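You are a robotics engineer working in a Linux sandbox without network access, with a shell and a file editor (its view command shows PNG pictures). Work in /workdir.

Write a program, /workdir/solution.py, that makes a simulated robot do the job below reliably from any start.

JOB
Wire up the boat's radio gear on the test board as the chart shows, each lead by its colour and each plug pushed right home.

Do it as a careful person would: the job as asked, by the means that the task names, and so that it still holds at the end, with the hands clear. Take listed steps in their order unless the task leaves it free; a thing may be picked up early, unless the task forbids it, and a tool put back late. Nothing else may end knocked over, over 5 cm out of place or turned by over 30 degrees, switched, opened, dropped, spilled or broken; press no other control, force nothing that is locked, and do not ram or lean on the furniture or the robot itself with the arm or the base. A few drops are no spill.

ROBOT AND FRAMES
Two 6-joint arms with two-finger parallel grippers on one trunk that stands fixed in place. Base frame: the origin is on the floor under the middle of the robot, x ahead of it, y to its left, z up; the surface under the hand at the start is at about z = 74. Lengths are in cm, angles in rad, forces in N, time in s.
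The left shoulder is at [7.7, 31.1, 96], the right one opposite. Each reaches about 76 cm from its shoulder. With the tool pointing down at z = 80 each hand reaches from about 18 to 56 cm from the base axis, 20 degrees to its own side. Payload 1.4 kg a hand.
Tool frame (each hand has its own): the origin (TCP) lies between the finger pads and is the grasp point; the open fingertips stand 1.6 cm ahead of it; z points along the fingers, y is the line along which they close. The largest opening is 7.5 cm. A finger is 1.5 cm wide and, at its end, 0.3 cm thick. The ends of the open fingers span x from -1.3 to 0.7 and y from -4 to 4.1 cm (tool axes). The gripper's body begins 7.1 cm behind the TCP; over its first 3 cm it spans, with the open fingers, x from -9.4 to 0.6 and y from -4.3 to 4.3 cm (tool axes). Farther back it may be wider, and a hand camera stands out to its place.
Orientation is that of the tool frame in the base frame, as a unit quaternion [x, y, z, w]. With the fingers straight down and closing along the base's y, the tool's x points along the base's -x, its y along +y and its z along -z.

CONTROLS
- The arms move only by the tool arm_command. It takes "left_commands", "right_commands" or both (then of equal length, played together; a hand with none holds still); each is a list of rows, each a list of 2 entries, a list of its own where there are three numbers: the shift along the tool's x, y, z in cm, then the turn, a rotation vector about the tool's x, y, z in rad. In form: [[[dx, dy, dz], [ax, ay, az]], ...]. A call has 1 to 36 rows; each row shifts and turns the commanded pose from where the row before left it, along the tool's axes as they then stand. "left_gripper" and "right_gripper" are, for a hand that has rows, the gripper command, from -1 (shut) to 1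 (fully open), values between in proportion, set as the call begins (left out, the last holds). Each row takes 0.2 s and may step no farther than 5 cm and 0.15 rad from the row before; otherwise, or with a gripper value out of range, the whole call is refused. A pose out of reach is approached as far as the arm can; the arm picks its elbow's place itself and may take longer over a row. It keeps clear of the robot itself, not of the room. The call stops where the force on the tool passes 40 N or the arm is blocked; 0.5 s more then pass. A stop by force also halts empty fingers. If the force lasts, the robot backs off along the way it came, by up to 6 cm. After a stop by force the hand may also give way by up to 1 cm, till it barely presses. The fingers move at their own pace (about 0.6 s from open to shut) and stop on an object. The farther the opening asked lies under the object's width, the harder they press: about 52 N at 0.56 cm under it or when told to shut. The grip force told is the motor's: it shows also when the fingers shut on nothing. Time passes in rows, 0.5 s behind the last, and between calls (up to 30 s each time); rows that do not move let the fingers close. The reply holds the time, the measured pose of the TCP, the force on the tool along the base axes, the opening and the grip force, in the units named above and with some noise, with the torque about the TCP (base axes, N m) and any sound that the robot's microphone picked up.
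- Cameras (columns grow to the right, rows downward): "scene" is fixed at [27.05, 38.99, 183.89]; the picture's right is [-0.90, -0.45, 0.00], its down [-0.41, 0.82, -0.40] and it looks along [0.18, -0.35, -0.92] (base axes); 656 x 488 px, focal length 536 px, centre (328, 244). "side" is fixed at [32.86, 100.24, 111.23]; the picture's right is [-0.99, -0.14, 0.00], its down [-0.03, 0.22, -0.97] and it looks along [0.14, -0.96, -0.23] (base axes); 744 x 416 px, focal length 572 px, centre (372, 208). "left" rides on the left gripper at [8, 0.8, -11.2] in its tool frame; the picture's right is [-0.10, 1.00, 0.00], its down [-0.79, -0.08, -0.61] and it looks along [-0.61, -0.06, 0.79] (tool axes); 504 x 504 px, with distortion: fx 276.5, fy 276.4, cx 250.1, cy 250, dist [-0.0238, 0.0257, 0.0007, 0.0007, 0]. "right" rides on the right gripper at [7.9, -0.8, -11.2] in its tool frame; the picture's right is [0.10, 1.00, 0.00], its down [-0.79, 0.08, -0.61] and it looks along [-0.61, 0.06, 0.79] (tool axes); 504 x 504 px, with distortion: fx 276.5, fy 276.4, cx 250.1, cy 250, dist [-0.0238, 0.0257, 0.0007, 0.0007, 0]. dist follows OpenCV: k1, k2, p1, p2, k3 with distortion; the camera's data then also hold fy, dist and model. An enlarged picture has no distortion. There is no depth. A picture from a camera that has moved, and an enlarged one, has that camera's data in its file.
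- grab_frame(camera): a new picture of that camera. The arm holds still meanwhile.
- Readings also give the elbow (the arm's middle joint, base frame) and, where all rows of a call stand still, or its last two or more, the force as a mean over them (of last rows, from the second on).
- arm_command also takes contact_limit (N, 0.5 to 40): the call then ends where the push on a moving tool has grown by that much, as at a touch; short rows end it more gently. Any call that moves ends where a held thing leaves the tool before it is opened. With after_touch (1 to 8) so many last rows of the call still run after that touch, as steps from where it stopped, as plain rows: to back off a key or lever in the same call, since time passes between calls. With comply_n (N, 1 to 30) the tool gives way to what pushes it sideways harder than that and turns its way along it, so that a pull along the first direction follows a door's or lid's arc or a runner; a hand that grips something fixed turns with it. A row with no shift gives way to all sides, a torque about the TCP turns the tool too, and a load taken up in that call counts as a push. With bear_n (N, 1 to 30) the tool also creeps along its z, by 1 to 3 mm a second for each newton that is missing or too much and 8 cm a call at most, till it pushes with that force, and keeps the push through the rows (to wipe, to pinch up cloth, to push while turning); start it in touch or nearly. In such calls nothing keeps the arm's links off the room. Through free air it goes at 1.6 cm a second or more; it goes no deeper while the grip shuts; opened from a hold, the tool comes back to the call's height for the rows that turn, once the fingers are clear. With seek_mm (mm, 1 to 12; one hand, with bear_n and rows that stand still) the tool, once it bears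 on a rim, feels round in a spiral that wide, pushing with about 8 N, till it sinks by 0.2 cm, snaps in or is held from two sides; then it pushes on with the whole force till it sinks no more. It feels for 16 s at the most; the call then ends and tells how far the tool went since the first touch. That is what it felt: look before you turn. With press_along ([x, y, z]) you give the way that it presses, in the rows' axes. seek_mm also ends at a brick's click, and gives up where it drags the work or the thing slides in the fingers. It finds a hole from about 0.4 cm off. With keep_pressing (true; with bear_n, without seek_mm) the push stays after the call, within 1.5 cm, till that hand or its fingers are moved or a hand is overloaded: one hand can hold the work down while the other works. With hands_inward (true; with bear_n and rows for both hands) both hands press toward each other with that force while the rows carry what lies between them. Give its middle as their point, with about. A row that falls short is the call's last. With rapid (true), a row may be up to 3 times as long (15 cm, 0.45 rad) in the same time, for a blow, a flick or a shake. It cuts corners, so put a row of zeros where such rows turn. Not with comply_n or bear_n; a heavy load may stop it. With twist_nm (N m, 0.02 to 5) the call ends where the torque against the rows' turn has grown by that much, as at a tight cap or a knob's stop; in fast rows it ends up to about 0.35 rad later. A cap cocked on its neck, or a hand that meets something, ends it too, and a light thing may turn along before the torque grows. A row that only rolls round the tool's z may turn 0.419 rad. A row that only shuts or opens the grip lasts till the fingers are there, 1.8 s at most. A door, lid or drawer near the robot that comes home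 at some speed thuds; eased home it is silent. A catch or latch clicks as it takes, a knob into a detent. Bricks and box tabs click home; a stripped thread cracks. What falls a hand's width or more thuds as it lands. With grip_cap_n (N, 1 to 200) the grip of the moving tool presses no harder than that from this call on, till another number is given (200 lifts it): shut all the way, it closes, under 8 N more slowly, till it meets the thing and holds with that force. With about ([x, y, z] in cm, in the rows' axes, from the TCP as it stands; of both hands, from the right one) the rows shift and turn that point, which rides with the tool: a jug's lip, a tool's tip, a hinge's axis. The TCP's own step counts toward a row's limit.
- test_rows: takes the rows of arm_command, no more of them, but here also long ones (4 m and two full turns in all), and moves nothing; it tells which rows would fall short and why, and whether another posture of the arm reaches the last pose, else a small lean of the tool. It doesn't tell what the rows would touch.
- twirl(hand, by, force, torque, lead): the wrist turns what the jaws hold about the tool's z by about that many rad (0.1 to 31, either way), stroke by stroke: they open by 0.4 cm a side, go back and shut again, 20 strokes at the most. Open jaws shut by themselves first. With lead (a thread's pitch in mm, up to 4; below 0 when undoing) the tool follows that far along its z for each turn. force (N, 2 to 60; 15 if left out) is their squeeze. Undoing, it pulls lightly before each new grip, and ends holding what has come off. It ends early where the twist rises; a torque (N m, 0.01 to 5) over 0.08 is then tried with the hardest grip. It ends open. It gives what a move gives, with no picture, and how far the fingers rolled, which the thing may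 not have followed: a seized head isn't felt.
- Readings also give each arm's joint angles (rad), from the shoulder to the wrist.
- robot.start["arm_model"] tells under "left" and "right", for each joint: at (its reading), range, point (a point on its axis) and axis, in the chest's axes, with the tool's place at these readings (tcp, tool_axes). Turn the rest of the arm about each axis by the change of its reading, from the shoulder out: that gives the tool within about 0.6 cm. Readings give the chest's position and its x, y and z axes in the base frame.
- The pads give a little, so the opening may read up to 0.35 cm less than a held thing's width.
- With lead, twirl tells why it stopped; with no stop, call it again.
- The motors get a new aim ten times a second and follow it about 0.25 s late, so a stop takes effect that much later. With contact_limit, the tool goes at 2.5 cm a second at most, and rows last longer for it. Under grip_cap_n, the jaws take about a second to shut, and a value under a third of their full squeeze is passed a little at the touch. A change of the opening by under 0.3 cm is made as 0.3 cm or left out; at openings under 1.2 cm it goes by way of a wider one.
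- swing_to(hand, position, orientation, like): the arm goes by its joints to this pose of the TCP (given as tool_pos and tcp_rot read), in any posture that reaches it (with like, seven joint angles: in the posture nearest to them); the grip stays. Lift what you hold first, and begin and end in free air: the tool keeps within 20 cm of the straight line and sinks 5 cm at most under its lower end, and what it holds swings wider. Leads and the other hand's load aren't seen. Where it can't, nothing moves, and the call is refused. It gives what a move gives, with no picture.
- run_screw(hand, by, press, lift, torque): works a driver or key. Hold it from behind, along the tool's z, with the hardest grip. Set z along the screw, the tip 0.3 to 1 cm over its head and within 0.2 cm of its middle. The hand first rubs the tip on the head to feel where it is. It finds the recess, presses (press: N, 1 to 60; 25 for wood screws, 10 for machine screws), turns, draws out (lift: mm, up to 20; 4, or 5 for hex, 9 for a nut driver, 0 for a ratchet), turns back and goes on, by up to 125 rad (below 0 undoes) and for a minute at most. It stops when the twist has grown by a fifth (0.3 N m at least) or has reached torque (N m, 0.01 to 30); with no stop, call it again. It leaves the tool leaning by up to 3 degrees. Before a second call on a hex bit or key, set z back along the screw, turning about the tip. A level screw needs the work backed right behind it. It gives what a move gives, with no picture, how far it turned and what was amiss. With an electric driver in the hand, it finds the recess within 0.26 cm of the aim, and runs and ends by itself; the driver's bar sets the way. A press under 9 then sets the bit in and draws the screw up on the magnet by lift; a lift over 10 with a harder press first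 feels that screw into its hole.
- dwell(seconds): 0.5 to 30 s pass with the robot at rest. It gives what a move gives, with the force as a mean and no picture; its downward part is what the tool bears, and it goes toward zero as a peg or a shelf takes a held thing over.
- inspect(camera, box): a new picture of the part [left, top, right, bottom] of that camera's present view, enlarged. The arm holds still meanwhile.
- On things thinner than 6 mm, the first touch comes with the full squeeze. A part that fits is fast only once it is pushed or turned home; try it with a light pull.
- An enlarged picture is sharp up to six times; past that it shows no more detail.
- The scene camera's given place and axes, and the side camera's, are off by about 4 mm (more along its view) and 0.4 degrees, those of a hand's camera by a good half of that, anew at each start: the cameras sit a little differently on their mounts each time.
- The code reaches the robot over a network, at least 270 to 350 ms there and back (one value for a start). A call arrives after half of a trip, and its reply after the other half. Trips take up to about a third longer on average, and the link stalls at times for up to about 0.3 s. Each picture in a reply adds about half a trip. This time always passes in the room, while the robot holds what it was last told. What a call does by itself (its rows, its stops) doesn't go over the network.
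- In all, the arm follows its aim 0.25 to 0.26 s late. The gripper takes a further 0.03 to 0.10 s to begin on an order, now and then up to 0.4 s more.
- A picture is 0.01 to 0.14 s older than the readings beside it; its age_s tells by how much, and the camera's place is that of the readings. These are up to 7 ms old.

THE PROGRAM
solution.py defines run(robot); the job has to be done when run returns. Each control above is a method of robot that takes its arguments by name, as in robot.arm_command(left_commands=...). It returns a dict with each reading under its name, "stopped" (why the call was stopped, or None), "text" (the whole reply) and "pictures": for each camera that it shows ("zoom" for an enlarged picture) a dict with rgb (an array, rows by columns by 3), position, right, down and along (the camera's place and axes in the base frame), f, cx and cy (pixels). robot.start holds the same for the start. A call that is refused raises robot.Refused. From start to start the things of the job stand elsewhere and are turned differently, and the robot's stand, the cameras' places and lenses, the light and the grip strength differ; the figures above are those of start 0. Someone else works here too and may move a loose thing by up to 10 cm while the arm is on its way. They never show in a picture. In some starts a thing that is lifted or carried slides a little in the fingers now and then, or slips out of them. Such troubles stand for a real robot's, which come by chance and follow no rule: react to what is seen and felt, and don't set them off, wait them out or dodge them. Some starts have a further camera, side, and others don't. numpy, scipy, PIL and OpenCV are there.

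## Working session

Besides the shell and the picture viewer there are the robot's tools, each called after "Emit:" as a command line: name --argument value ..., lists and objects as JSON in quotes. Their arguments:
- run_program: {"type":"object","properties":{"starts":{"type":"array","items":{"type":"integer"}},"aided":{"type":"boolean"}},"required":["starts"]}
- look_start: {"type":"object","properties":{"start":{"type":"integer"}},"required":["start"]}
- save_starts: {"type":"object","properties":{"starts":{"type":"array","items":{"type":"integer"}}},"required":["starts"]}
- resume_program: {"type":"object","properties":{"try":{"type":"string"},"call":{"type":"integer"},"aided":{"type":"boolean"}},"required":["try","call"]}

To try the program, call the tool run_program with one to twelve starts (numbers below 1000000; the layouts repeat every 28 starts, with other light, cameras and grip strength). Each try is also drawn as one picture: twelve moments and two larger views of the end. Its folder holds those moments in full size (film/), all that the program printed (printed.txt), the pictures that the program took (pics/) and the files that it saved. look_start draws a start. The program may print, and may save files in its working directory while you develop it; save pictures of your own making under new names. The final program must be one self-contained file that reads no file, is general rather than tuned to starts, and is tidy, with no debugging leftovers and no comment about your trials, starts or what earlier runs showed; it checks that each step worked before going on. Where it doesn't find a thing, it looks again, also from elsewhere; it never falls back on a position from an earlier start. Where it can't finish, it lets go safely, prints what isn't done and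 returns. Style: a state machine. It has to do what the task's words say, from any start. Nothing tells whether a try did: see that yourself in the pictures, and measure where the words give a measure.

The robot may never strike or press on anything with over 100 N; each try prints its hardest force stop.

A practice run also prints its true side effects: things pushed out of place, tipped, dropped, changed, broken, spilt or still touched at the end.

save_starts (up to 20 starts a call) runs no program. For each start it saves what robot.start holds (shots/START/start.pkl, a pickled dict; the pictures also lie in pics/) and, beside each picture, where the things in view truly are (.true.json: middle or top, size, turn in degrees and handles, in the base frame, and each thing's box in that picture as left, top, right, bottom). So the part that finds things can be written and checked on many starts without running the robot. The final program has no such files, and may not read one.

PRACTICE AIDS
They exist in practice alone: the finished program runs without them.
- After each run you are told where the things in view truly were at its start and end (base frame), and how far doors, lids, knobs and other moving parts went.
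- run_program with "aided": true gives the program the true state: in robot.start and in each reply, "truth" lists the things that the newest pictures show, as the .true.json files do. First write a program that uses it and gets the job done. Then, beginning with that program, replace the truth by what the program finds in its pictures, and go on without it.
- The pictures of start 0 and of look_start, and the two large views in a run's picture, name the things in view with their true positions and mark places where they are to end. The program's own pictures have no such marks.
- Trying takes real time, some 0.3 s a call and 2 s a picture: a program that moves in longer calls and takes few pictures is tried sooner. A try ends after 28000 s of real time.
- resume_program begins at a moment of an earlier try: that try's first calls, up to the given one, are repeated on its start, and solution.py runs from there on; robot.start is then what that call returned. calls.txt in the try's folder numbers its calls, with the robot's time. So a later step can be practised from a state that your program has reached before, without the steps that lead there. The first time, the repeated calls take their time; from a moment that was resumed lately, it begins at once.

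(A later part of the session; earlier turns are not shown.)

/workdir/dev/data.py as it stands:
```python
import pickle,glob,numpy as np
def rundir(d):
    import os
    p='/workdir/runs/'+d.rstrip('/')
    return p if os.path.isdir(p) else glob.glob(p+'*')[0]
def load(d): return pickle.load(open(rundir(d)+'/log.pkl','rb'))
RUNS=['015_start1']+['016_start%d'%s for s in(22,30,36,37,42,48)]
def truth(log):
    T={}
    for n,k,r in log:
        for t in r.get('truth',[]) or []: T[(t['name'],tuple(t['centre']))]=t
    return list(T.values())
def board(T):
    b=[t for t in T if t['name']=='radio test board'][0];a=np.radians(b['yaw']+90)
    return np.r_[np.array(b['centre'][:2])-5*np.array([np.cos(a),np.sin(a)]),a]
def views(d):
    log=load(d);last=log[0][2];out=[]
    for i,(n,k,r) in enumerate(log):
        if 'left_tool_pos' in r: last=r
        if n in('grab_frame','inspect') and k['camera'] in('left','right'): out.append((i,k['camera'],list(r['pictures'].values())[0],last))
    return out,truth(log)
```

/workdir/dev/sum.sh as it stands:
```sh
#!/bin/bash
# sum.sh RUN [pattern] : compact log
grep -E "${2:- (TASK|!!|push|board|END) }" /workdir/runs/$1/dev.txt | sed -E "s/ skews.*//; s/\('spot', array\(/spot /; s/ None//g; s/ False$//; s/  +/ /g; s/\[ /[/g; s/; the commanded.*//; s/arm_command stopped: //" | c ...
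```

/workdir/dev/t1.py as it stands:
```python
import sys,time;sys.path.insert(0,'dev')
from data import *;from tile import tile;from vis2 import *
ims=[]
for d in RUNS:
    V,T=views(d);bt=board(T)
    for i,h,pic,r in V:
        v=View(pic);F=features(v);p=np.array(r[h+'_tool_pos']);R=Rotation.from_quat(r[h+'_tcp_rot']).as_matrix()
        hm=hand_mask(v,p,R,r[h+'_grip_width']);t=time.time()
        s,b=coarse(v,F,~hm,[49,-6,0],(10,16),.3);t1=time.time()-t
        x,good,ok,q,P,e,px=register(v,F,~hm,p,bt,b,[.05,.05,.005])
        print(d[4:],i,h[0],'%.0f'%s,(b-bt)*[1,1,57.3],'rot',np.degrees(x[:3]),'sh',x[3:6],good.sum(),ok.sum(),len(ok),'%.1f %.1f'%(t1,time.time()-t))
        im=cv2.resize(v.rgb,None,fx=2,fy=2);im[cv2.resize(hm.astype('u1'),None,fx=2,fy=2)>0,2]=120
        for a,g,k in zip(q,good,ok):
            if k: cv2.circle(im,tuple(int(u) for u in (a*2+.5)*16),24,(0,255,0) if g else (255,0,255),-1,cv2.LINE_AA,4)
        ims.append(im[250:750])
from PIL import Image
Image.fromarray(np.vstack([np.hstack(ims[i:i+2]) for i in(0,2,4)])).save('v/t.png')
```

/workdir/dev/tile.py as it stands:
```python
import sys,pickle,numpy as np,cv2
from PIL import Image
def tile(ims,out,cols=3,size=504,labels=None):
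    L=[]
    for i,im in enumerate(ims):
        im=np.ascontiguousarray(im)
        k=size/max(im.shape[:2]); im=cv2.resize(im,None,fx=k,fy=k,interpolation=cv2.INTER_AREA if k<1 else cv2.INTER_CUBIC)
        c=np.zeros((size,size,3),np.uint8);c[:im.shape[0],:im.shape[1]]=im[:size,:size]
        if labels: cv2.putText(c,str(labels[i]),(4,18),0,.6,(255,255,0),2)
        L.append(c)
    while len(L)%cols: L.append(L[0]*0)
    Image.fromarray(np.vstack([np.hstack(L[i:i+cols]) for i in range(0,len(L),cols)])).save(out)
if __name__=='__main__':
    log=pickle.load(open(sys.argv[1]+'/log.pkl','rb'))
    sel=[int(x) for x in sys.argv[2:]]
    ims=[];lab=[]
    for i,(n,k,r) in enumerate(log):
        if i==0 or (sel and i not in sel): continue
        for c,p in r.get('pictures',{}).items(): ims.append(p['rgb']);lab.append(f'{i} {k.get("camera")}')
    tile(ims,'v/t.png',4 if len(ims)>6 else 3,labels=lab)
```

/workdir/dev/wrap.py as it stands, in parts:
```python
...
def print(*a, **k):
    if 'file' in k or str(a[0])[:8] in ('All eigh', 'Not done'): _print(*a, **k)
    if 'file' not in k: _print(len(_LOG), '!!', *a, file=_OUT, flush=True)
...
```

```bash
cd /workdir && bash dev/sum.sh 051_start221 ' (TASK|!!|END|STOPPED|heard) ' | cut -c1-230; for d in runs/051*; do echo $d $(grep -E '^[0-9]+ seat ' $d/dev.txt | awk '{printf "%s/%s ", $4,$5}'); done
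```

```text
5 TASK yellow [-15.2 -15. ] -90.00 right [10. 0. 12.] False 3.20 cost 5.57 socket spot [-8.8, -38.6]), -84) ()
29 TASK blue [-14.2 4.4] 102.00 right [35. 0. 0.] False 3.20 cost 0.39 socket 5.80 ()
68 heard snap
77 TASK green [-6.4 24.4] -180.00 left [20. 0. 0.] True 3.20 cost 4.91 socket spot [-21.4, -2.2]), -132) [[-3.0, 30.0, 26.0], [-28.0, 30.0, 26.0]]
112 TASK green [-16.6 -0.8] -138.00 left [35. 0. 0.] False 3.20 cost 5.11 socket 23.20 ()
137 !! push_home: the board gives way
140 TASK green [-6.16 22.53] 0.00 left [35. 0. 0.] False 3.20 cost 0 socket spot [-6., 30.]), 60) ()
143 !! lay_down: the lead is caught
144 TASK green [-8.39 21.77] 13.00 left [35. 0. 0.] False 3.20 cost 0 socket spot [-17.23, 0.55]), -145) ()
147 !! lay_down: the lead is caught
148 TASK green [-9.8 23.34] -7.00 left [35. 0. 0.] False 3.20 cost 0 socket spot [-9.8 , 23.34]), -7) ()
153 STOPPED arm_command stopped in row 6 (left hand): the held thing left the tool
153 !! lay_down: stopped in row 6 (left hand): the held thing left the tool
160 TASK blue [-7.6 -21.6] -72.00 left [35. 0. 0.] False 3.20 cost 4.12 socket 12.00 ()
185 !! push_home: the board gives way
188 TASK blue [-5.72 11.58] -0.00 left [35. 0. 0.] False 3.20 cost 0 socket spot [-6., 30.]), 60) ()
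203 TASK blue [-9.4 28.8] 66.00 left [35. 0. 0.] False 3.20 cost 1.58 socket 12.00 ()
232 !! push_home: the board gives way
235 TASK blue [-5.8 11.87] -1.00 left [35. 0. 0.] False 3.20 cost 0 socket spot [-8.8, 31.4]), 60) ()
250 TASK yellow [-11.6 -0.4] -102.00 right [10. 0. 24.] False 3.20 cost 5.76 socket spot [-6. , -38.6]), -96) ()
277 TASK blue [-13.6 18.2] 90.00 left [20. 0. 0.] True 3.20 cost 7.70 socket spot [-10.2, 30. ]), 72) ()
298 TASK blue [-9.6 28.8] 66.00 left [35. 0. 0.] False 3.20 cost 3.28 socket 12.00 ()
323 !! push_home: the board gives way
326 TASK blue [-5.85 11.98] -1.00 left [35. 0. 0.] False 3.20 cost 0 socket spot [-11.6, 30. ]), 72) ()
341 TASK yellow [-16.8 -6. ] 96.00 right [35. 0. 0.] False 3.20 cost 0.25 socket 0.80 ()
365 heard snap
374 TASK yellow [-5.2 -32.4] -72.00 right [35. 0. 0.] False 3.20 cost 0.70 socket -22.65 ()
397 heard snap
406 TASK red [-16.2 -32.2] -162.00 right [20. 0. 0.] True 3.20 cost 4.27 socket spot [-17.2, -5. ]), 120) [[-3.0, -37.0, 26.0], [-26.0, -37.0, 26.0]]
439 TASK red [-15.2 -4.8] 114.00 right [35. 0. 0.] False 3.20 cost 1.27 socket -4.20 ()
465 heard snap
474 TASK red [-7.6 -31. ] -60.00 right [35. 0. 0.] False 3.20 cost 0.10 socket -13.05 ()
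498 heard snap
507 TASK green [-0.4 23. ] 174.00 left [10. 0. 12.] True 3.20 cost 10.89 socket spot [-8.8, -7.8]), -168) [[-3.0, 30.0, 26.0], [-28.0, 30.0, 26.0]]
512 !! hover: the green plug is not where it was
519 TASK blue [-16. 26.6] 84.00 left [35. 0. -12.] False 3.20 cost 0.60 socket 12.00 ()
545 !! push_home: the board gives way
548 TASK blue [-5.92 12.08] -2.00 left [35. 0. 0.] False 3.20 cost 0 socket spot [-14.4, 28.6]), 72) ()
563 TASK blue [-16.8 25.4] 90.00 left [35. 0. -12.] False 3.20 cost 2.92 socket 12.00 ()
595 !! approach: the socket does not show
598 TASK blue [-5.91 12.11] -2.00 left [35. 0. 0.] False 3.20 cost 0 socket spot [-15.8, 27.2]), 72) ()
613 TASK green [-2.91 27.14] 2.00 left [30. 0. 12.] False 3.20 cost 13.61 socket spot [-20.27, -3.81]), -84) () 3.25
630 !! lay_down: the lead is caught
632 TASK green [-12.15 23.3 ] -27.00 left [30. 0. 0.] False 3.20 cost 0 socket spot [-2.87, 26.05]), -15) ()
636 heard thud
637 !! lay_down: the hand does not get to the spot
644 TASK blue [-18.8 22.2] 108.00 left [35. 0. -24.] False 3.20 cost 2.21 socket 12.00 ()
669 heard snap
678 TASK green [-3. 23.2] -96.00 left [20. -14. 0.] True 3.20 cost 14.34 socket spot [-18.6, -3.6]), -120) ()
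685 STOPPED arm_command stopped in row 6 (left hand): the force on the tool passed its limit at 45 N (the readings are from after the stop)
685 !! descend: stopped in row 6 (left hand): the force on the tool passed its limit at 45 N (the readings are from after the stop)
692 TASK green [-3. 23.6] -90.00 left [10. 21. 24.] False 3.20 cost 14.80 socket spot [-18.6, -3.6]), -120) ()
704 !! take: the fingers have not got it alone (opening 0.18 cm)
705 TASK green [-6.3 24.48] -70.00 left [10. 21. 0.] False 3.20 cost 0 socket spot [-3.49, 23.1 ]), -72) ()
710 STOPPED arm_command stopped in row 8 (left hand): the force on the tool passed its limit at 94 N (the readings are from after the stop)
710 !! lay_down: stopped in row 8 (left hand): the force on the tool passed its limit at 94 N (the readings are from after the stop)
711 TASK green [-6.97 23.24] -72.00 left [10. 21. 0.] False 3.20 cost 0 socket spot [-6.97, 23.24]), -72) ()
723 TASK green [-18.2 11.6] 156.00 right [20. 14. 0.] True 3.20 cost 16.55 socket spot [-20. , -30.2]), -96) ()
728 !! hover: the green plug is not where it was
735 TASK green [-2. 18.] 36.00 left [42. 0. -12.] False 3.20 cost 4.27 socket 23.20 ()
740 !! hover: the green plug is not where it was
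747 TASK green [-14. 14.2] 132.00 left [20. 0. 0.] True 2.40 cost 17.07 socket spot [-22.8, -10.6]), -120) ()
752 !! hover: the green plug is not where it was
759 TASK green [-1.2 17.2] 42.00 left [42. 0. -24.] False 3.20 cost 9.89 socket 17.00 ()
764 !! hover: the green plug is not where it was
771 TASK green [-14.2 21.4] 108.00 left [35. 0. -12.] False 3.20 cost 6.22 socket 23.20 ()
776 !! hover: the green plug is not where it was
788 !! Not done: green (2 not home)
788 END real 3133
runs/051_start196 0.89/0.10 0.89/0.31 0.86/0.17 0.92/0.06 0.87/0.20 0.89/0.07 0.82/0.27 0.86/0.08
runs/051_start198 0.88/0.09 0.88/0.19 0.84/0.06 0.92/0.08 0.83/0.15 0.88/0.18 0.86/0.21 0.84/0.07
runs/051_start199 0.91/0.10 0.84/0.26 0.84/0.07 0.96/0.02 0.89/0.30 0.89/0.16 0.84/0.30 0.86/0.15
runs/051_start200 0.86/0.08 0.83/0.28 0.84/0.06 0.87/0.06 0.87/0.16 0.88/0.22 0.86/0.24 0.82/0.06
runs/051_start201 0.83/0.05 0.74/0.21 0.76/0.12 0.82/0.12 0.93/0.13 0.93/0.18 0.78/0.23 0.80/0.11
runs/051_start209 0.86/0.04 0.79/0.19 0.80/0.07 0.89/0.08 0.86/0.13 0.92/0.20 0.87/0.15 0.83/0.06
runs/051_start210 0.88/0.15 0.84/0.19 0.83/0.07 0.91/0.08 0.89/0.21 0.84/0.22 0.88/0.27 0.83/0.07
runs/051_start212 0.87/0.12 0.80/0.29 0.88/0.03 0.87/0.27 0.92/0.28 0.88/0.30 0.78/0.36 0.83/0.15
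runs/051_start216 0.88/0.15 0.87/0.04 0.80/0.21 0.84/0.08 0.92/0.21 0.95/0.19 0.92/0.19 0.89/0.06
runs/051_start217 0.92/0.07 0.83/0.21 0.91/0.10 0.95/0.01 0.89/0.14 0.80/0.22 0.78/0.44 0.84/0.02
runs/051_start220 0.91/0.08 0.89/0.10 0.80/0.31 0.84/0.17 0.92/0.15 0.91/0.19 0.88/0.29 0.87/0.12
runs/051_start221
```

View /workdir/runs/051_start221/film.png

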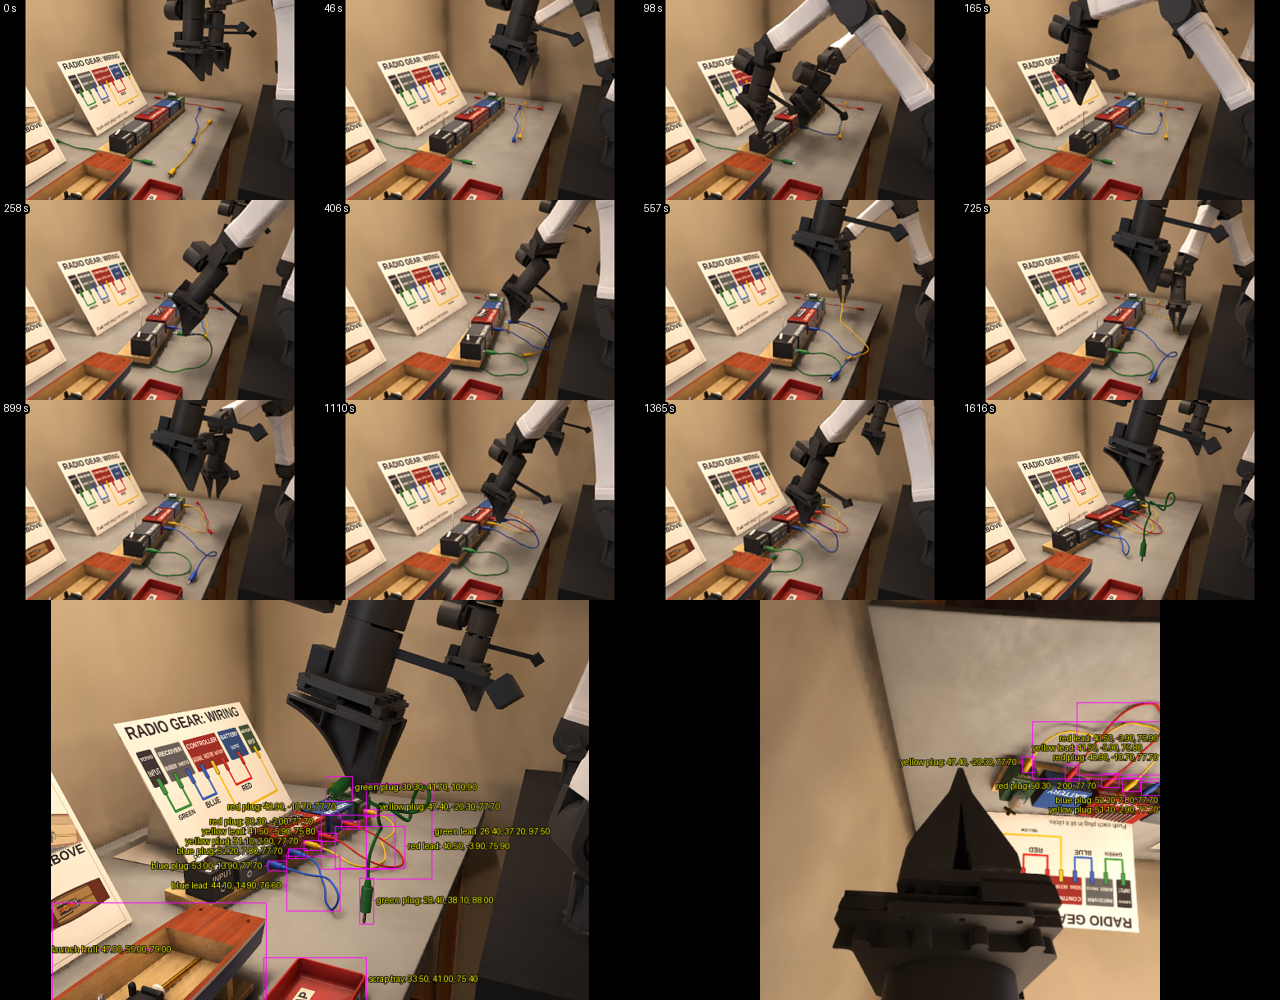

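```bash
cd /workdir && awk '$1>=118 && $1<=200' runs/051_start221/dev.txt | grep -vE ' (camera shift|seated\?|view|wall|STATE) ' | cut -c1-200 | head -110
```

```text
118 above [ 0.1  -0.14  0.15]
119 down [-0.09  0.06 -0.17] [0.2, 0.0, 4.2]
119 == take real 588 t 247.00
120 shut [-0.34  0.29 -0.23] 1.09
122 hold [ 0.14 -0.02  0.04] [-0.76 -1.39] 0.67 1.09
122 == carry real 597 t 250.80
123 == sight_board real 612 t 258.00
124 refit [0.48 0.47 0.47 0.49 0.48 0.29 0.48 0.54 0.47 0.48 0.46 0.53 0.47 0.48 0.47 0.48 0.47 0.48 0.48 0.47 0.48]
124 gate 0.54 [-0.81 -0.18 -0.09] [ 1.15 -0.73  0.65]
125 hold [ 0.3  -0.14  0.13] [-0.4 -1. ] 0.64 1.09
125 == steady_board real 624 t 258.00
128 holder [0.36 0.27 0.88] [2.8 5.9 7. ]
128 == approach real 634 t 268.60
129 first [-3.76  0.76 -0.48]
130 hold [ 0.29 -0.09  0.09] [-0.63 -1.22] 0.60 1.09
130 ring [-0.   -0.01 -0.08] 0.71
130 == line_up real 643 t 271.40
132 hold [ 0.24 -0.1   0.09] [-0.29 -1.27] 0.60 1.09
132 ring [-0.01 -0.14 -0.17] 0.44
132 run [-0.53  0.07  0.23]
133 run [-0.67 -0.23  0.07]
134 run [-0.65  0.01  0.01]
134 == push_home real 670 t 282.50
136 push 15 [ 1.77 -0.06  0.35]  [1.22 0.24 0.84]
137 push 18 [ 2.43 -0.13  0.64]  [1.52 0.32 0.83]
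137 !! push_home: the board gives way
137 == recover real 717 t 299.60
140 TASK green [-6.16 22.53] 0.00 left [35.  0.  0.] False 3.20 cost 0 socket None ('spot', array([-6., 30.]), 60) () None
140 == lay_down real 739 t 306.40
141 tow 3.43 [-9. 22.  8.] [3.0, -6.1, -12.6]
142 tow 3.50 [-9. 22.  8.] [2.4, -3.9, -13.4]
143 tow 3.85 [-9. 22.  9.] [0.5, -6.0, -11.4]
143 !! lay_down: the lead is caught
143 == recover real 754 t 311.50
144 TASK green [-8.39 21.77] 13.00 left [35.  0.  0.] False 3.20 cost 0 socket None ('spot', array([-17.23,   0.55]), -145) () None
144 == lay_down real 758 t 313.20
145 tow 2.29 [-10.  23.   9.] [0.8, -1.9, -13.8]
146 tow 3.34 [-11.  23.   9.] [4.7, -2.7, -11.7]
147 tow 5.15 [-11.  23.   9.] [2.1, 1.1, -9.3]
147 !! lay_down: the lead is caught
147 == recover real 772 t 318.10
148 TASK green [-9.8  23.34] -7.00 left [35.  0.  0.] False 3.20 cost 0 socket None ('spot', array([-9.8 , 23.34]), -7) () None
148 == lay_down real 775 t 319.80
149 tow 1.24 [-12.  23.  11.] [4.5, -1.7, -11.0]
150 tow 0.95 [-12.  23.  10.] [0.5, -0.3, -9.0]
151 tow 0.81 [-11.  23.   9.] [-1.1, 1.5, -5.7]
152 tow 0.71 [-11.  23.   8.] [-1.4, 1.8, -4.5]
153 STOPPED arm_command stopped in row 6 (left hand): the held thing left the tool; the commanded pose is now the measured one
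153 !! lay_down: arm_command stopped: stopped in row 6 (left hand): the held thing left the tool; the commanded pose is now the measured one
153 == recover real 794 t 328.30
155 == look_over real 799 t 332.60
160 board [43.39  1.14] 13.55 skews [ 0.43 -0.13  0.78  1.13 -0.19 -0.3 ] [-0.22  0.01  0.37  0.11 -0.74  2.42]
160 plugs b(-7.6,-21.6,-72|1.25) y(-9.2,-38.6,-90|1.28) y(-8.8,-19.6,-66|1.03) r(-16.4,-31.0,162|1.30) seated [5.8]
160 == choose real 809 t 337.90
160 TASK blue [ -7.6 -21.6] -72.00 left [35.  0.  0.] False 3.20 cost 4.12 socket 12.00 None () None
160 == hover real 810 t 337.90
165 hover 0.87 [-1.35  0.29 -0.18] [-1.12 -1.36]
165 == descend real 821 t 349.10
166 above [ 0.74 -0.04  0.75]
167 above [-0.03 -0.14  0.57]
168 above [-0.12  0.07 -0.06]
169 down [ 0.02 -0.4  -0.15] [0.0, 0.7, 4.1]
169 == take real 829 t 359.50
170 shut [-0.13 -0.51 -0.2 ] 1.09
172 hold [-0.31  0.    0.04] [0.24 0.41] 0.69 1.09
172 == carry real 842 t 363.20
173 == sight_board real 857 t 368.30
174 refit [0.43 0.43 0.43 0.43 0.43 0.43 0.43 0.43 0.38 0.43 0.43 0.37 0.43 0.18 0.43 0.43 0.43 0.35 0.43 0.42 0.35]
174 gate 0.43 [ 0.3   0.08 -0.03] [-0.04  0.26 -0.19]
175 hold [-0.3  -0.09  0.08] [-0.03  0.31] 0.71 1.09
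175 == steady_board real 869 t 368.30
178 holder [-0.1   0.11 -0.01] [  2.8 -10.3   6.8]
178 == approach real 886 t 377.40
179 first [-3.04  0.6   0.07]
180 hold [-0.34 -0.11  0.07] [-0.    0.35] 0.71 1.09
180 ring [ 0.02  0.06 -0.09] 0.92
180 == line_up real 898 t 380.20
181 run [-0.97  0.56 -0.3 ]
183 hold [-0.3  -0.06  0.07] [0.06 0.15] 0.71 1.09
183 ring [ 0.02  0.04 -0.12] 0.43
183 run [-0.58  0.08  0.03]
183 == push_home real 923 t 387.10
185 push 15 [ 2.62 -0.22  0.41]  [ 0.78 -0.01 -0.02]
185 !! push_home: the board gives way
185 == recover real 962 t 397.30
188 TASK blue [-5.72 11.58] -0.00 left [35.  0.  0.] False 3.20 cost 0 socket None ('spot', array([-6., 30.]), 60) () None
188 == lay_down real 985 t 404.00
189 tow 1.03 [-7. 12. 10.] [0.6, -0.5, -1.8]
190 tow 1.06 [-7. 13. 10.] [0.4, -1.8, -0.2]
191 tow 1.05 [-7. 16. 10.] [1.6, -2.3, -0.2]
192 tow 0.97 [-7. 19.  9.] [1.5, -2.0, -0.4]
193 tow 1.03 [-6. 23.  9.] [2.2, -1.0, -1.2]
194 tow 1.01 [-6. 26.  8.] [1.3, -1.5, 0.0]
195 tow 1.04 [-6. 28.  8.] [0.4, -0.3, -0.2]
196 laid [-0.37  0.16 -0.25] 1.09 [0.1, -1.3, 1.9]
198 == look_over real 1034 t 421.90
```

```bash
cd /workdir && grep -c "board gives way" runs/04[2-7]*/dev.txt runs/051*/dev.txt | grep -v ':0'; grep -h '!!' runs/051*/dev.txt | cut -d' ' -f3- | sed 's/[0-9.]\+/N/g' | sort | uniq -c | sort -rn
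```

```text
runs/047_start167/dev.txt:2
runs/047_start169/dev.txt:1
runs/047_start172/dev.txt:1
runs/051_start221/dev.txt:5
     11 All eight plugs are homeN
      6 hover: the green plug is not where it was
      5 push_home: the board gives way
      3 lay_down: the lead is caught
      2 take: the plug does not show between the fingers
      1 take: the fingers have not got it alone (opening N cm)
      1 lay_down: the hand does not get to the spot
      1 lay_down: arm_command stopped: stopped in row N (left hand): the held thing left the tool; the commanded pose is now the measured one
      1 lay_down: arm_command stopped: stopped in row N (left hand): the force on the tool passed its limit at N N (the readings are from after the stop); the commanded pose is now the measured one
      1 descend: the hand does not get to the plug
      1 descend: arm_command stopped: stopped in row N (left hand): the force on the tool passed its limit at N N (the readings are from after the stop); the commanded pose is now the measured one
      1 approach: the socket does not show
      1 Not done: green (N not home)
```

```bash
cd /workdir && grep -E '^[0-9]+ (board|holder|push|heard) ' runs/051_start221/dev.txt | cut -c1-140; ls runs/051_start221/film; cat /tmp/t1.py; python - <<'E'
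import sys;sys.path.insert(0,'/workdir/dev')
from replay import *
from data import *
log=load('051_start221')
for i in range(134,140): print(i,log[i][0],log[i][2]['text'][:0], log[i][2].get('heard'), log[i][2]['left_contact_force'],log[i][2]['right_contact_force'],log[i][2]['left_grip_width'],log[i][2]['left_tool_pos'])
E
```

```text
5 board [49.68  0.87] -0.78 skews [ 0.11 -0.12 -0.14  1.4   0.2   0.27] [-0.24  0.09 -0.1  -1.09 -0.93  3.12]
29 board [49.57  0.96] -0.58 skews [ 0.13  0.2   0.17  1.85 -0.37  0.07] [-0.16 -0.26  0.09 -1.24 -0.92  2.83]
46 holder [-0.05 -0.08 -0.03] [ 2.8  23.5   7.05]
59 push 15 [-0.19  0.22  0.62]  [-0.27 -0.08 -0.27]
68 heard snap
68 push 15 [ 1.01 -0.05  0.24] snap [-0.19 -0.06 -0.25]
77 board [49.79  0.81] -0.82 skews [ 0.07  0.03  0.02  1.55 -0.6   0.  ] [-0.17 -0.09  0.08 -0.96 -0.85  2.96]
112 board [46.1   0.59] 9.38 skews [ 0.29 -0.21  1.02  2.27 -0.3  -1.23] [-0.19 -0.03  0.09  0.08 -1.81  2.09]
128 holder [0.36 0.27 0.88] [2.8 5.9 7. ]
136 push 15 [ 1.77 -0.06  0.35]  [1.22 0.24 0.84]
137 push 18 [ 2.43 -0.13  0.64]  [1.52 0.32 0.83]
160 board [43.39  1.14] 13.55 skews [ 0.43 -0.13  0.78  1.13 -0.19 -0.3 ] [-0.22  0.01  0.37  0.11 -0.74  2.42]
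178 holder [-0.1   0.11 -0.01] [  2.8 -10.3   6.8]
185 push 15 [ 2.62 -0.22  0.41]  [ 0.78 -0.01 -0.02]
203 board [44.31  1.14] 10.68 skews [ 0.39 -0.03  1.05  1.74 -0.54  0.17] [-0.2  -0.16  0.34  0.21 -1.79  3.1 ]
221 holder [-0.14  0.09 -0.01] [  2.8 -10.3   6.8]
232 push 15 [ 2.2  -0.21  0.06]  [0.5  0.03 0.02]
250 board [45.26  1.32] 7.72 skews [ 0.4   0.09  1.25  2.01 -1.13  0.51] [-0.17 -0.3   0.42 -0.21 -1.56  3.26]
277 board [45.37  1.38] 8.67 skews [ 0.39 -0.06  1.33  2.54 -1.04 -0.14] [-0.2  -0.2   0.37  0.4  -1.99  3.11]
298 board [45.43  1.32] 7.63 skews [ 0.34 -0.03  1.31  2.21 -1.4   0.58] [-0.2  -0.22  0.39 -0.17 -1.68  3.29]
316 holder [-0.29 -0.01 -0.03] [  2.8 -10.3   6.8]
323 push 15 [ 2.23 -0.18  0.12]  [ 0.34 -0.07 -0.05]
341 board [46.36  1.65] 5.85 skews [ 0.36 -0.01  1.18  2.07 -0.86  0.01] [-0.18 -0.21  0.31 -0.13 -1.67  2.73]
358 holder [-0.24  0.09 -0.51] [ 2.8 17.2  6.6]
365 heard snap
365 push 15 [1.01 0.02 0.05] snap [ 0.42  0.03 -0.52]
374 board [46.92  1.64] 4.97 skews [ 0.35 -0.06  1.18  2.44 -1.18 -0.06] [-0.12 -0.16  0.56  0.   -1.99  2.75]
390 holder [ 0.28 -0.49  1.16] [ 2.8 -4.4  7. ]
397 heard snap
397 push 15 [ 0.53 -0.15  0.05] snap [-0.13 -0.02 -0.48]
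406 board [46.77  1.72] 5.16 skews [ 0.36 -0.03  1.22  2.76 -1.04  0.26] [-0.18 -0.27  0.51  0.24 -2.02  2.8 ]
439 board [46.88  1.55] 4.93 skews [ 0.35 -0.06  1.25  2.61 -1.34  0.2 ] [-0.15 -0.21  0.58  0.09 -1.97  2.92]
456 holder [-0.24 -0.08 -0.55] [ 2.8 17.2  6.6]
465 heard snap
465 push 15 [0.9  0.02 0.13] snap [ 0.21 -0.08 -0.56]
474 board [47.34  1.55] 3.83 skews [ 0.32 -0.16  1.1   2.36 -1.66  0.5 ] [-0.2  -0.1   0.36  0.3  -1.66  3.28]
490 holder [-0.07  0.04 -0.48] [2.8 5.9 7. ]
498 heard snap
498 push 15 [0.84 0.1  0.12] snap [ 0.2   0.02 -0.54]
507 board [47.2   1.73] 4.33 skews [ 0.36 -0.05  1.29  2.94 -1.18  0.22] [-0.17 -0.24  0.33  0.04 -1.79  2.54]
519 board [47.36  1.63] 3.36 skews [ 0.36  0.03  1.24  2.63 -1.63  0.46] [-0.16 -0.29  0.49 -0.22 -1.63  3.19]
537 holder [ 0.18  0.09 -0.06] [  2.8 -10.3   6.8]
545 push 15 [ 2.37 -0.18  0.02]  [ 0.73  0.08 -0.11]
563 board [48.2   2.04] 1.81 skews [ 0.3   0.    1.06  2.39 -0.88 -0.01] [-0.12 -0.24  0.53 -0.29 -1.84  2.55]
580 holder [0.27 0.17 0.41] [  2.8 -10.3   6.8]
587 push 15 [1.7  0.07 0.92]  [ 1.48 -0.06 -0.1 ]
613 board [50.35  2.12] -3.94 skews [ 0.28  0.11  0.83  2.67 -0.18 -0.04] [-0.06 -0.34  0.65 -0.46 -1.61  2.1 ]
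636 heard thud
644 board [50.88  2.2 ] -2.15 skews [ 0.03  0.04  0.12  1.26 -0.58 -0.85] [-0.06 -0.05  0.61 -1.24 -1.77  1.62]
662 holder [0.37 0.3  0.64] [  2.8  -12.15   6.8 ]
669 heard snap
669 push 15 [ 1.64 -0.07 -0.06] snap [-0.57 -0.29 -0.47]
678 board [51.09  1.64] -4.45 skews [-0.03  0.01  0.11  0.89 -2.61  0.8 ] [-0.16  0.03  0.71 -1.4  -1.78  3.53]
692 board [50.58  1.9 ] -3.36 skews [-0.01  0.16  0.07  1.49 -1.33  0.17] [-0.11 -0.16  0.58 -1.44 -1.85  2.73]
723 board [52.67  2.53] -6.62 skews [-0.02  0.07 -0.29  1.5   1.05 -1.78] [ 0.02 -0.1   0.3  -1.08 -1.2   0.99]
735 board [52.27  2.12] -8.44 skews [ 0.03  0.28 -0.43  2.12  0.28  0.05] [-0.1  -0.33  0.17 -1.52 -0.51  2.2 ]
747 board [52.64  2.12] -9.01 skews [-0.08  0.22 -0.53  1.11 -0.14 -0.14] [-0.09 -0.17  0.19 -1.39 -0.62  2.77]
759 board [52.42  2.2 ] -8.48 skews [-0.06  0.29 -0.57  1.78  0.37 -0.52] [-0.03 -0.3   0.27 -1.62 -0.71  2.22]
771 board [52.39  2.15] -8.45 skews [-0.06  0.4  -0.55  1.69  0.5  -0.32] [-0.04 -0.39  0.23 -1.6  -0.62  2.26]
783 board [52.5   2.29] -8.64 skews [-0.03  0.17 -0.51  1.34  0.19 -0.08] [-0.07 -0.14  0.2  -1.54 -0.6   2.39]
00_0s.png
01_46s.png
02_98s.png
03_165s.png
04_258s.png
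05_406s.png
06_557s.png
07_725s.png
08_899s.png
09_1110s.png
10_1365s.png
11_1616s.png
import sys,pickle;sys.path.insert(0,'/workdir/dev')
from tile import tile
ims=[];lab=[]
for a in sys.argv[1:]:
    run,cs=a.split(':');log=pickle.load(open('/workdir/runs/%s/log.pkl'%run,'rb'))
    for c in cs.split(','):
        for k,p in log[int(c)][2]['pictures'].items(): ims.append(p['rgb']);lab.append(run[-3:]+' '+c)
    del log
tile(ims,'/workdir/v/t.png',3 if len(ims)<=6 else 4,size=420,labels=lab)
134 arm_command  None [-2.4, -0.5, 0.1] [-0.2, -0.7, 4.9] 1.09 [38.07, 23.14, 79.86]
135 arm_command  None [-6.2, 0.4, 3.1] [-0.6, 1.2, 1.6] 1.09 [38.79, 23.34, 79.78]
136 arm_command  None [0.8, 0.0, -2.8] [0.3, 0.1, 4.2] 1.09 [40.39, 23.45, 79.81]
137 arm_command  None [1.5, 0.4, -3.3] [-1.7, -0.4, 4.4] 1.09 [41.0, 23.48, 79.99]
138 arm_command  None [5.3, -2.8, -10.3] [-0.1, -0.2, 1.6] 1.09 [35.82, 22.17, 80.18]
139 arm_command  None [3.7, -3.3, -9.7] [-1.1, 0.0, -2.0] 1.09 [35.73, 22.16, 80.15]
```

```bash
cd /workdir && awk '$1>=77 && $1<=113' runs/051_start221/dev.txt | grep -vE ' (camera shift|seated\?|view|wall|STATE) ' | cut -c1-200; python /tmp/t1.py 051_start221:4,76,111,159,506,643
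```

```text
77 board [49.79  0.81] -0.82 skews [ 0.07  0.03  0.02  1.55 -0.6   0.  ] [-0.17 -0.09  0.08 -0.96 -0.85  2.96]
77 plugs b(-9.2,-22.2,-66|1.27) y(-17.8,0.6,102|1.30) y(-6.8,-39.2,-78|1.29) g(-6.4,24.4,-180|1.18) r(-15.4,-33.6,174|1.28) seated [5.8]
77 == choose real 411 t 168.30
77 TASK green [-6.4 24.4] -180.00 left [20.  0.  0.] True 3.20 cost 4.91 socket None ('spot', array([-21.4,  -2.2]), -132) [[-3.0, 30.0, 26.0], [-28.0, 30.0, 26.0]] None
77 == hover real 414 t 168.30
82 hover 0.82 [-0.32 -0.33 -0.08] [ 1.14 -1.14]
82 == descend real 424 t 179.00
83 above [0.12 0.1  0.1 ]
84 down [-0.04  0.04 -0.12] [-1.2, 0.9, 7.5]
84 == take real 428 t 184.60
85 shut [-0.01 -0.11 -0.12] 1.09
86 == lay_down real 436 t 188.40
87 tow 2.43 [-8. 27.  6.] [-0.3, -0.7, -2.5]
88 tow 3.87 [-8. 29. 10.] [3.6, -4.3, -13.7]
89 tow 4.99 [-8. 29. 15.] [1.2, -2.1, -10.9]
90 tow 6.47 [-7. 29. 20.] [0.7, -1.8, -11.3]
91 tow 6.46 [-6. 29. 22.] [0.9, -1.2, -10.0]
92 tow 2.40 [-3. 30. 32.] [-3.1, -1.3, -5.5]
93 tow 1.37 [-9. 30. 31.] [1.7, -0.5, -0.4]
94 tow 1.14 [-14.  30.  30.] [2.9, -1.6, -2.2]
95 tow 0.53 [-20.  30.  29.] [2.8, -1.6, -2.9]
96 tow 0.60 [-26.  30.  28.] [2.7, -2.0, -1.5]
97 tow 0.74 [-28.  26.  27.] [1.9, 1.1, -4.5]
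98 tow 0.78 [-28.  20.  26.] [0.7, 1.3, -2.2]
99 tow 0.58 [-28.  15.  25.] [-0.5, 1.6, -1.0]
100 tow 0.85 [-27.  12.  23.] [0.0, 1.9, -1.3]
101 tow 1.35 [-26.   8.  20.] [-0.7, 1.9, -0.7]
102 tow 1.20 [-25.   5.  17.] [-1.0, 2.8, -0.6]
103 tow 1.17 [-24.   2.  13.] [-0.4, 2.7, -0.6]
104 tow 1.11 [-22.  -2.   8.] [-1.3, 2.8, -0.6]
105 laid [ 1.12 -1.68  0.43] 1.09 [-0.6, -1.2, 2.3]
107 == look_over real 548 t 222.30
112 board [46.1   0.59] 9.38 skews [ 0.29 -0.21  1.02  2.27 -0.3  -1.23] [-0.19 -0.03  0.09  0.08 -1.81  2.09]
112 plugs b(-8.8,-21.0,-72|1.25) y(-13.4,3.0,90|1.30) y(-9.0,-38.4,-90|1.25) g(-16.6,-0.8,-138|1.19) g(-14.4,2.4,-90|1.10) r(-16.8,-31.2,162|1.30) seated [5.8]
112 == choose real 569 t 227.20
112 TASK green [-16.6  -0.8] -138.00 left [35.  0.  0.] False 3.20 cost 5.11 socket 23.20 None () None
112 == hover real 571 t 227.20
```

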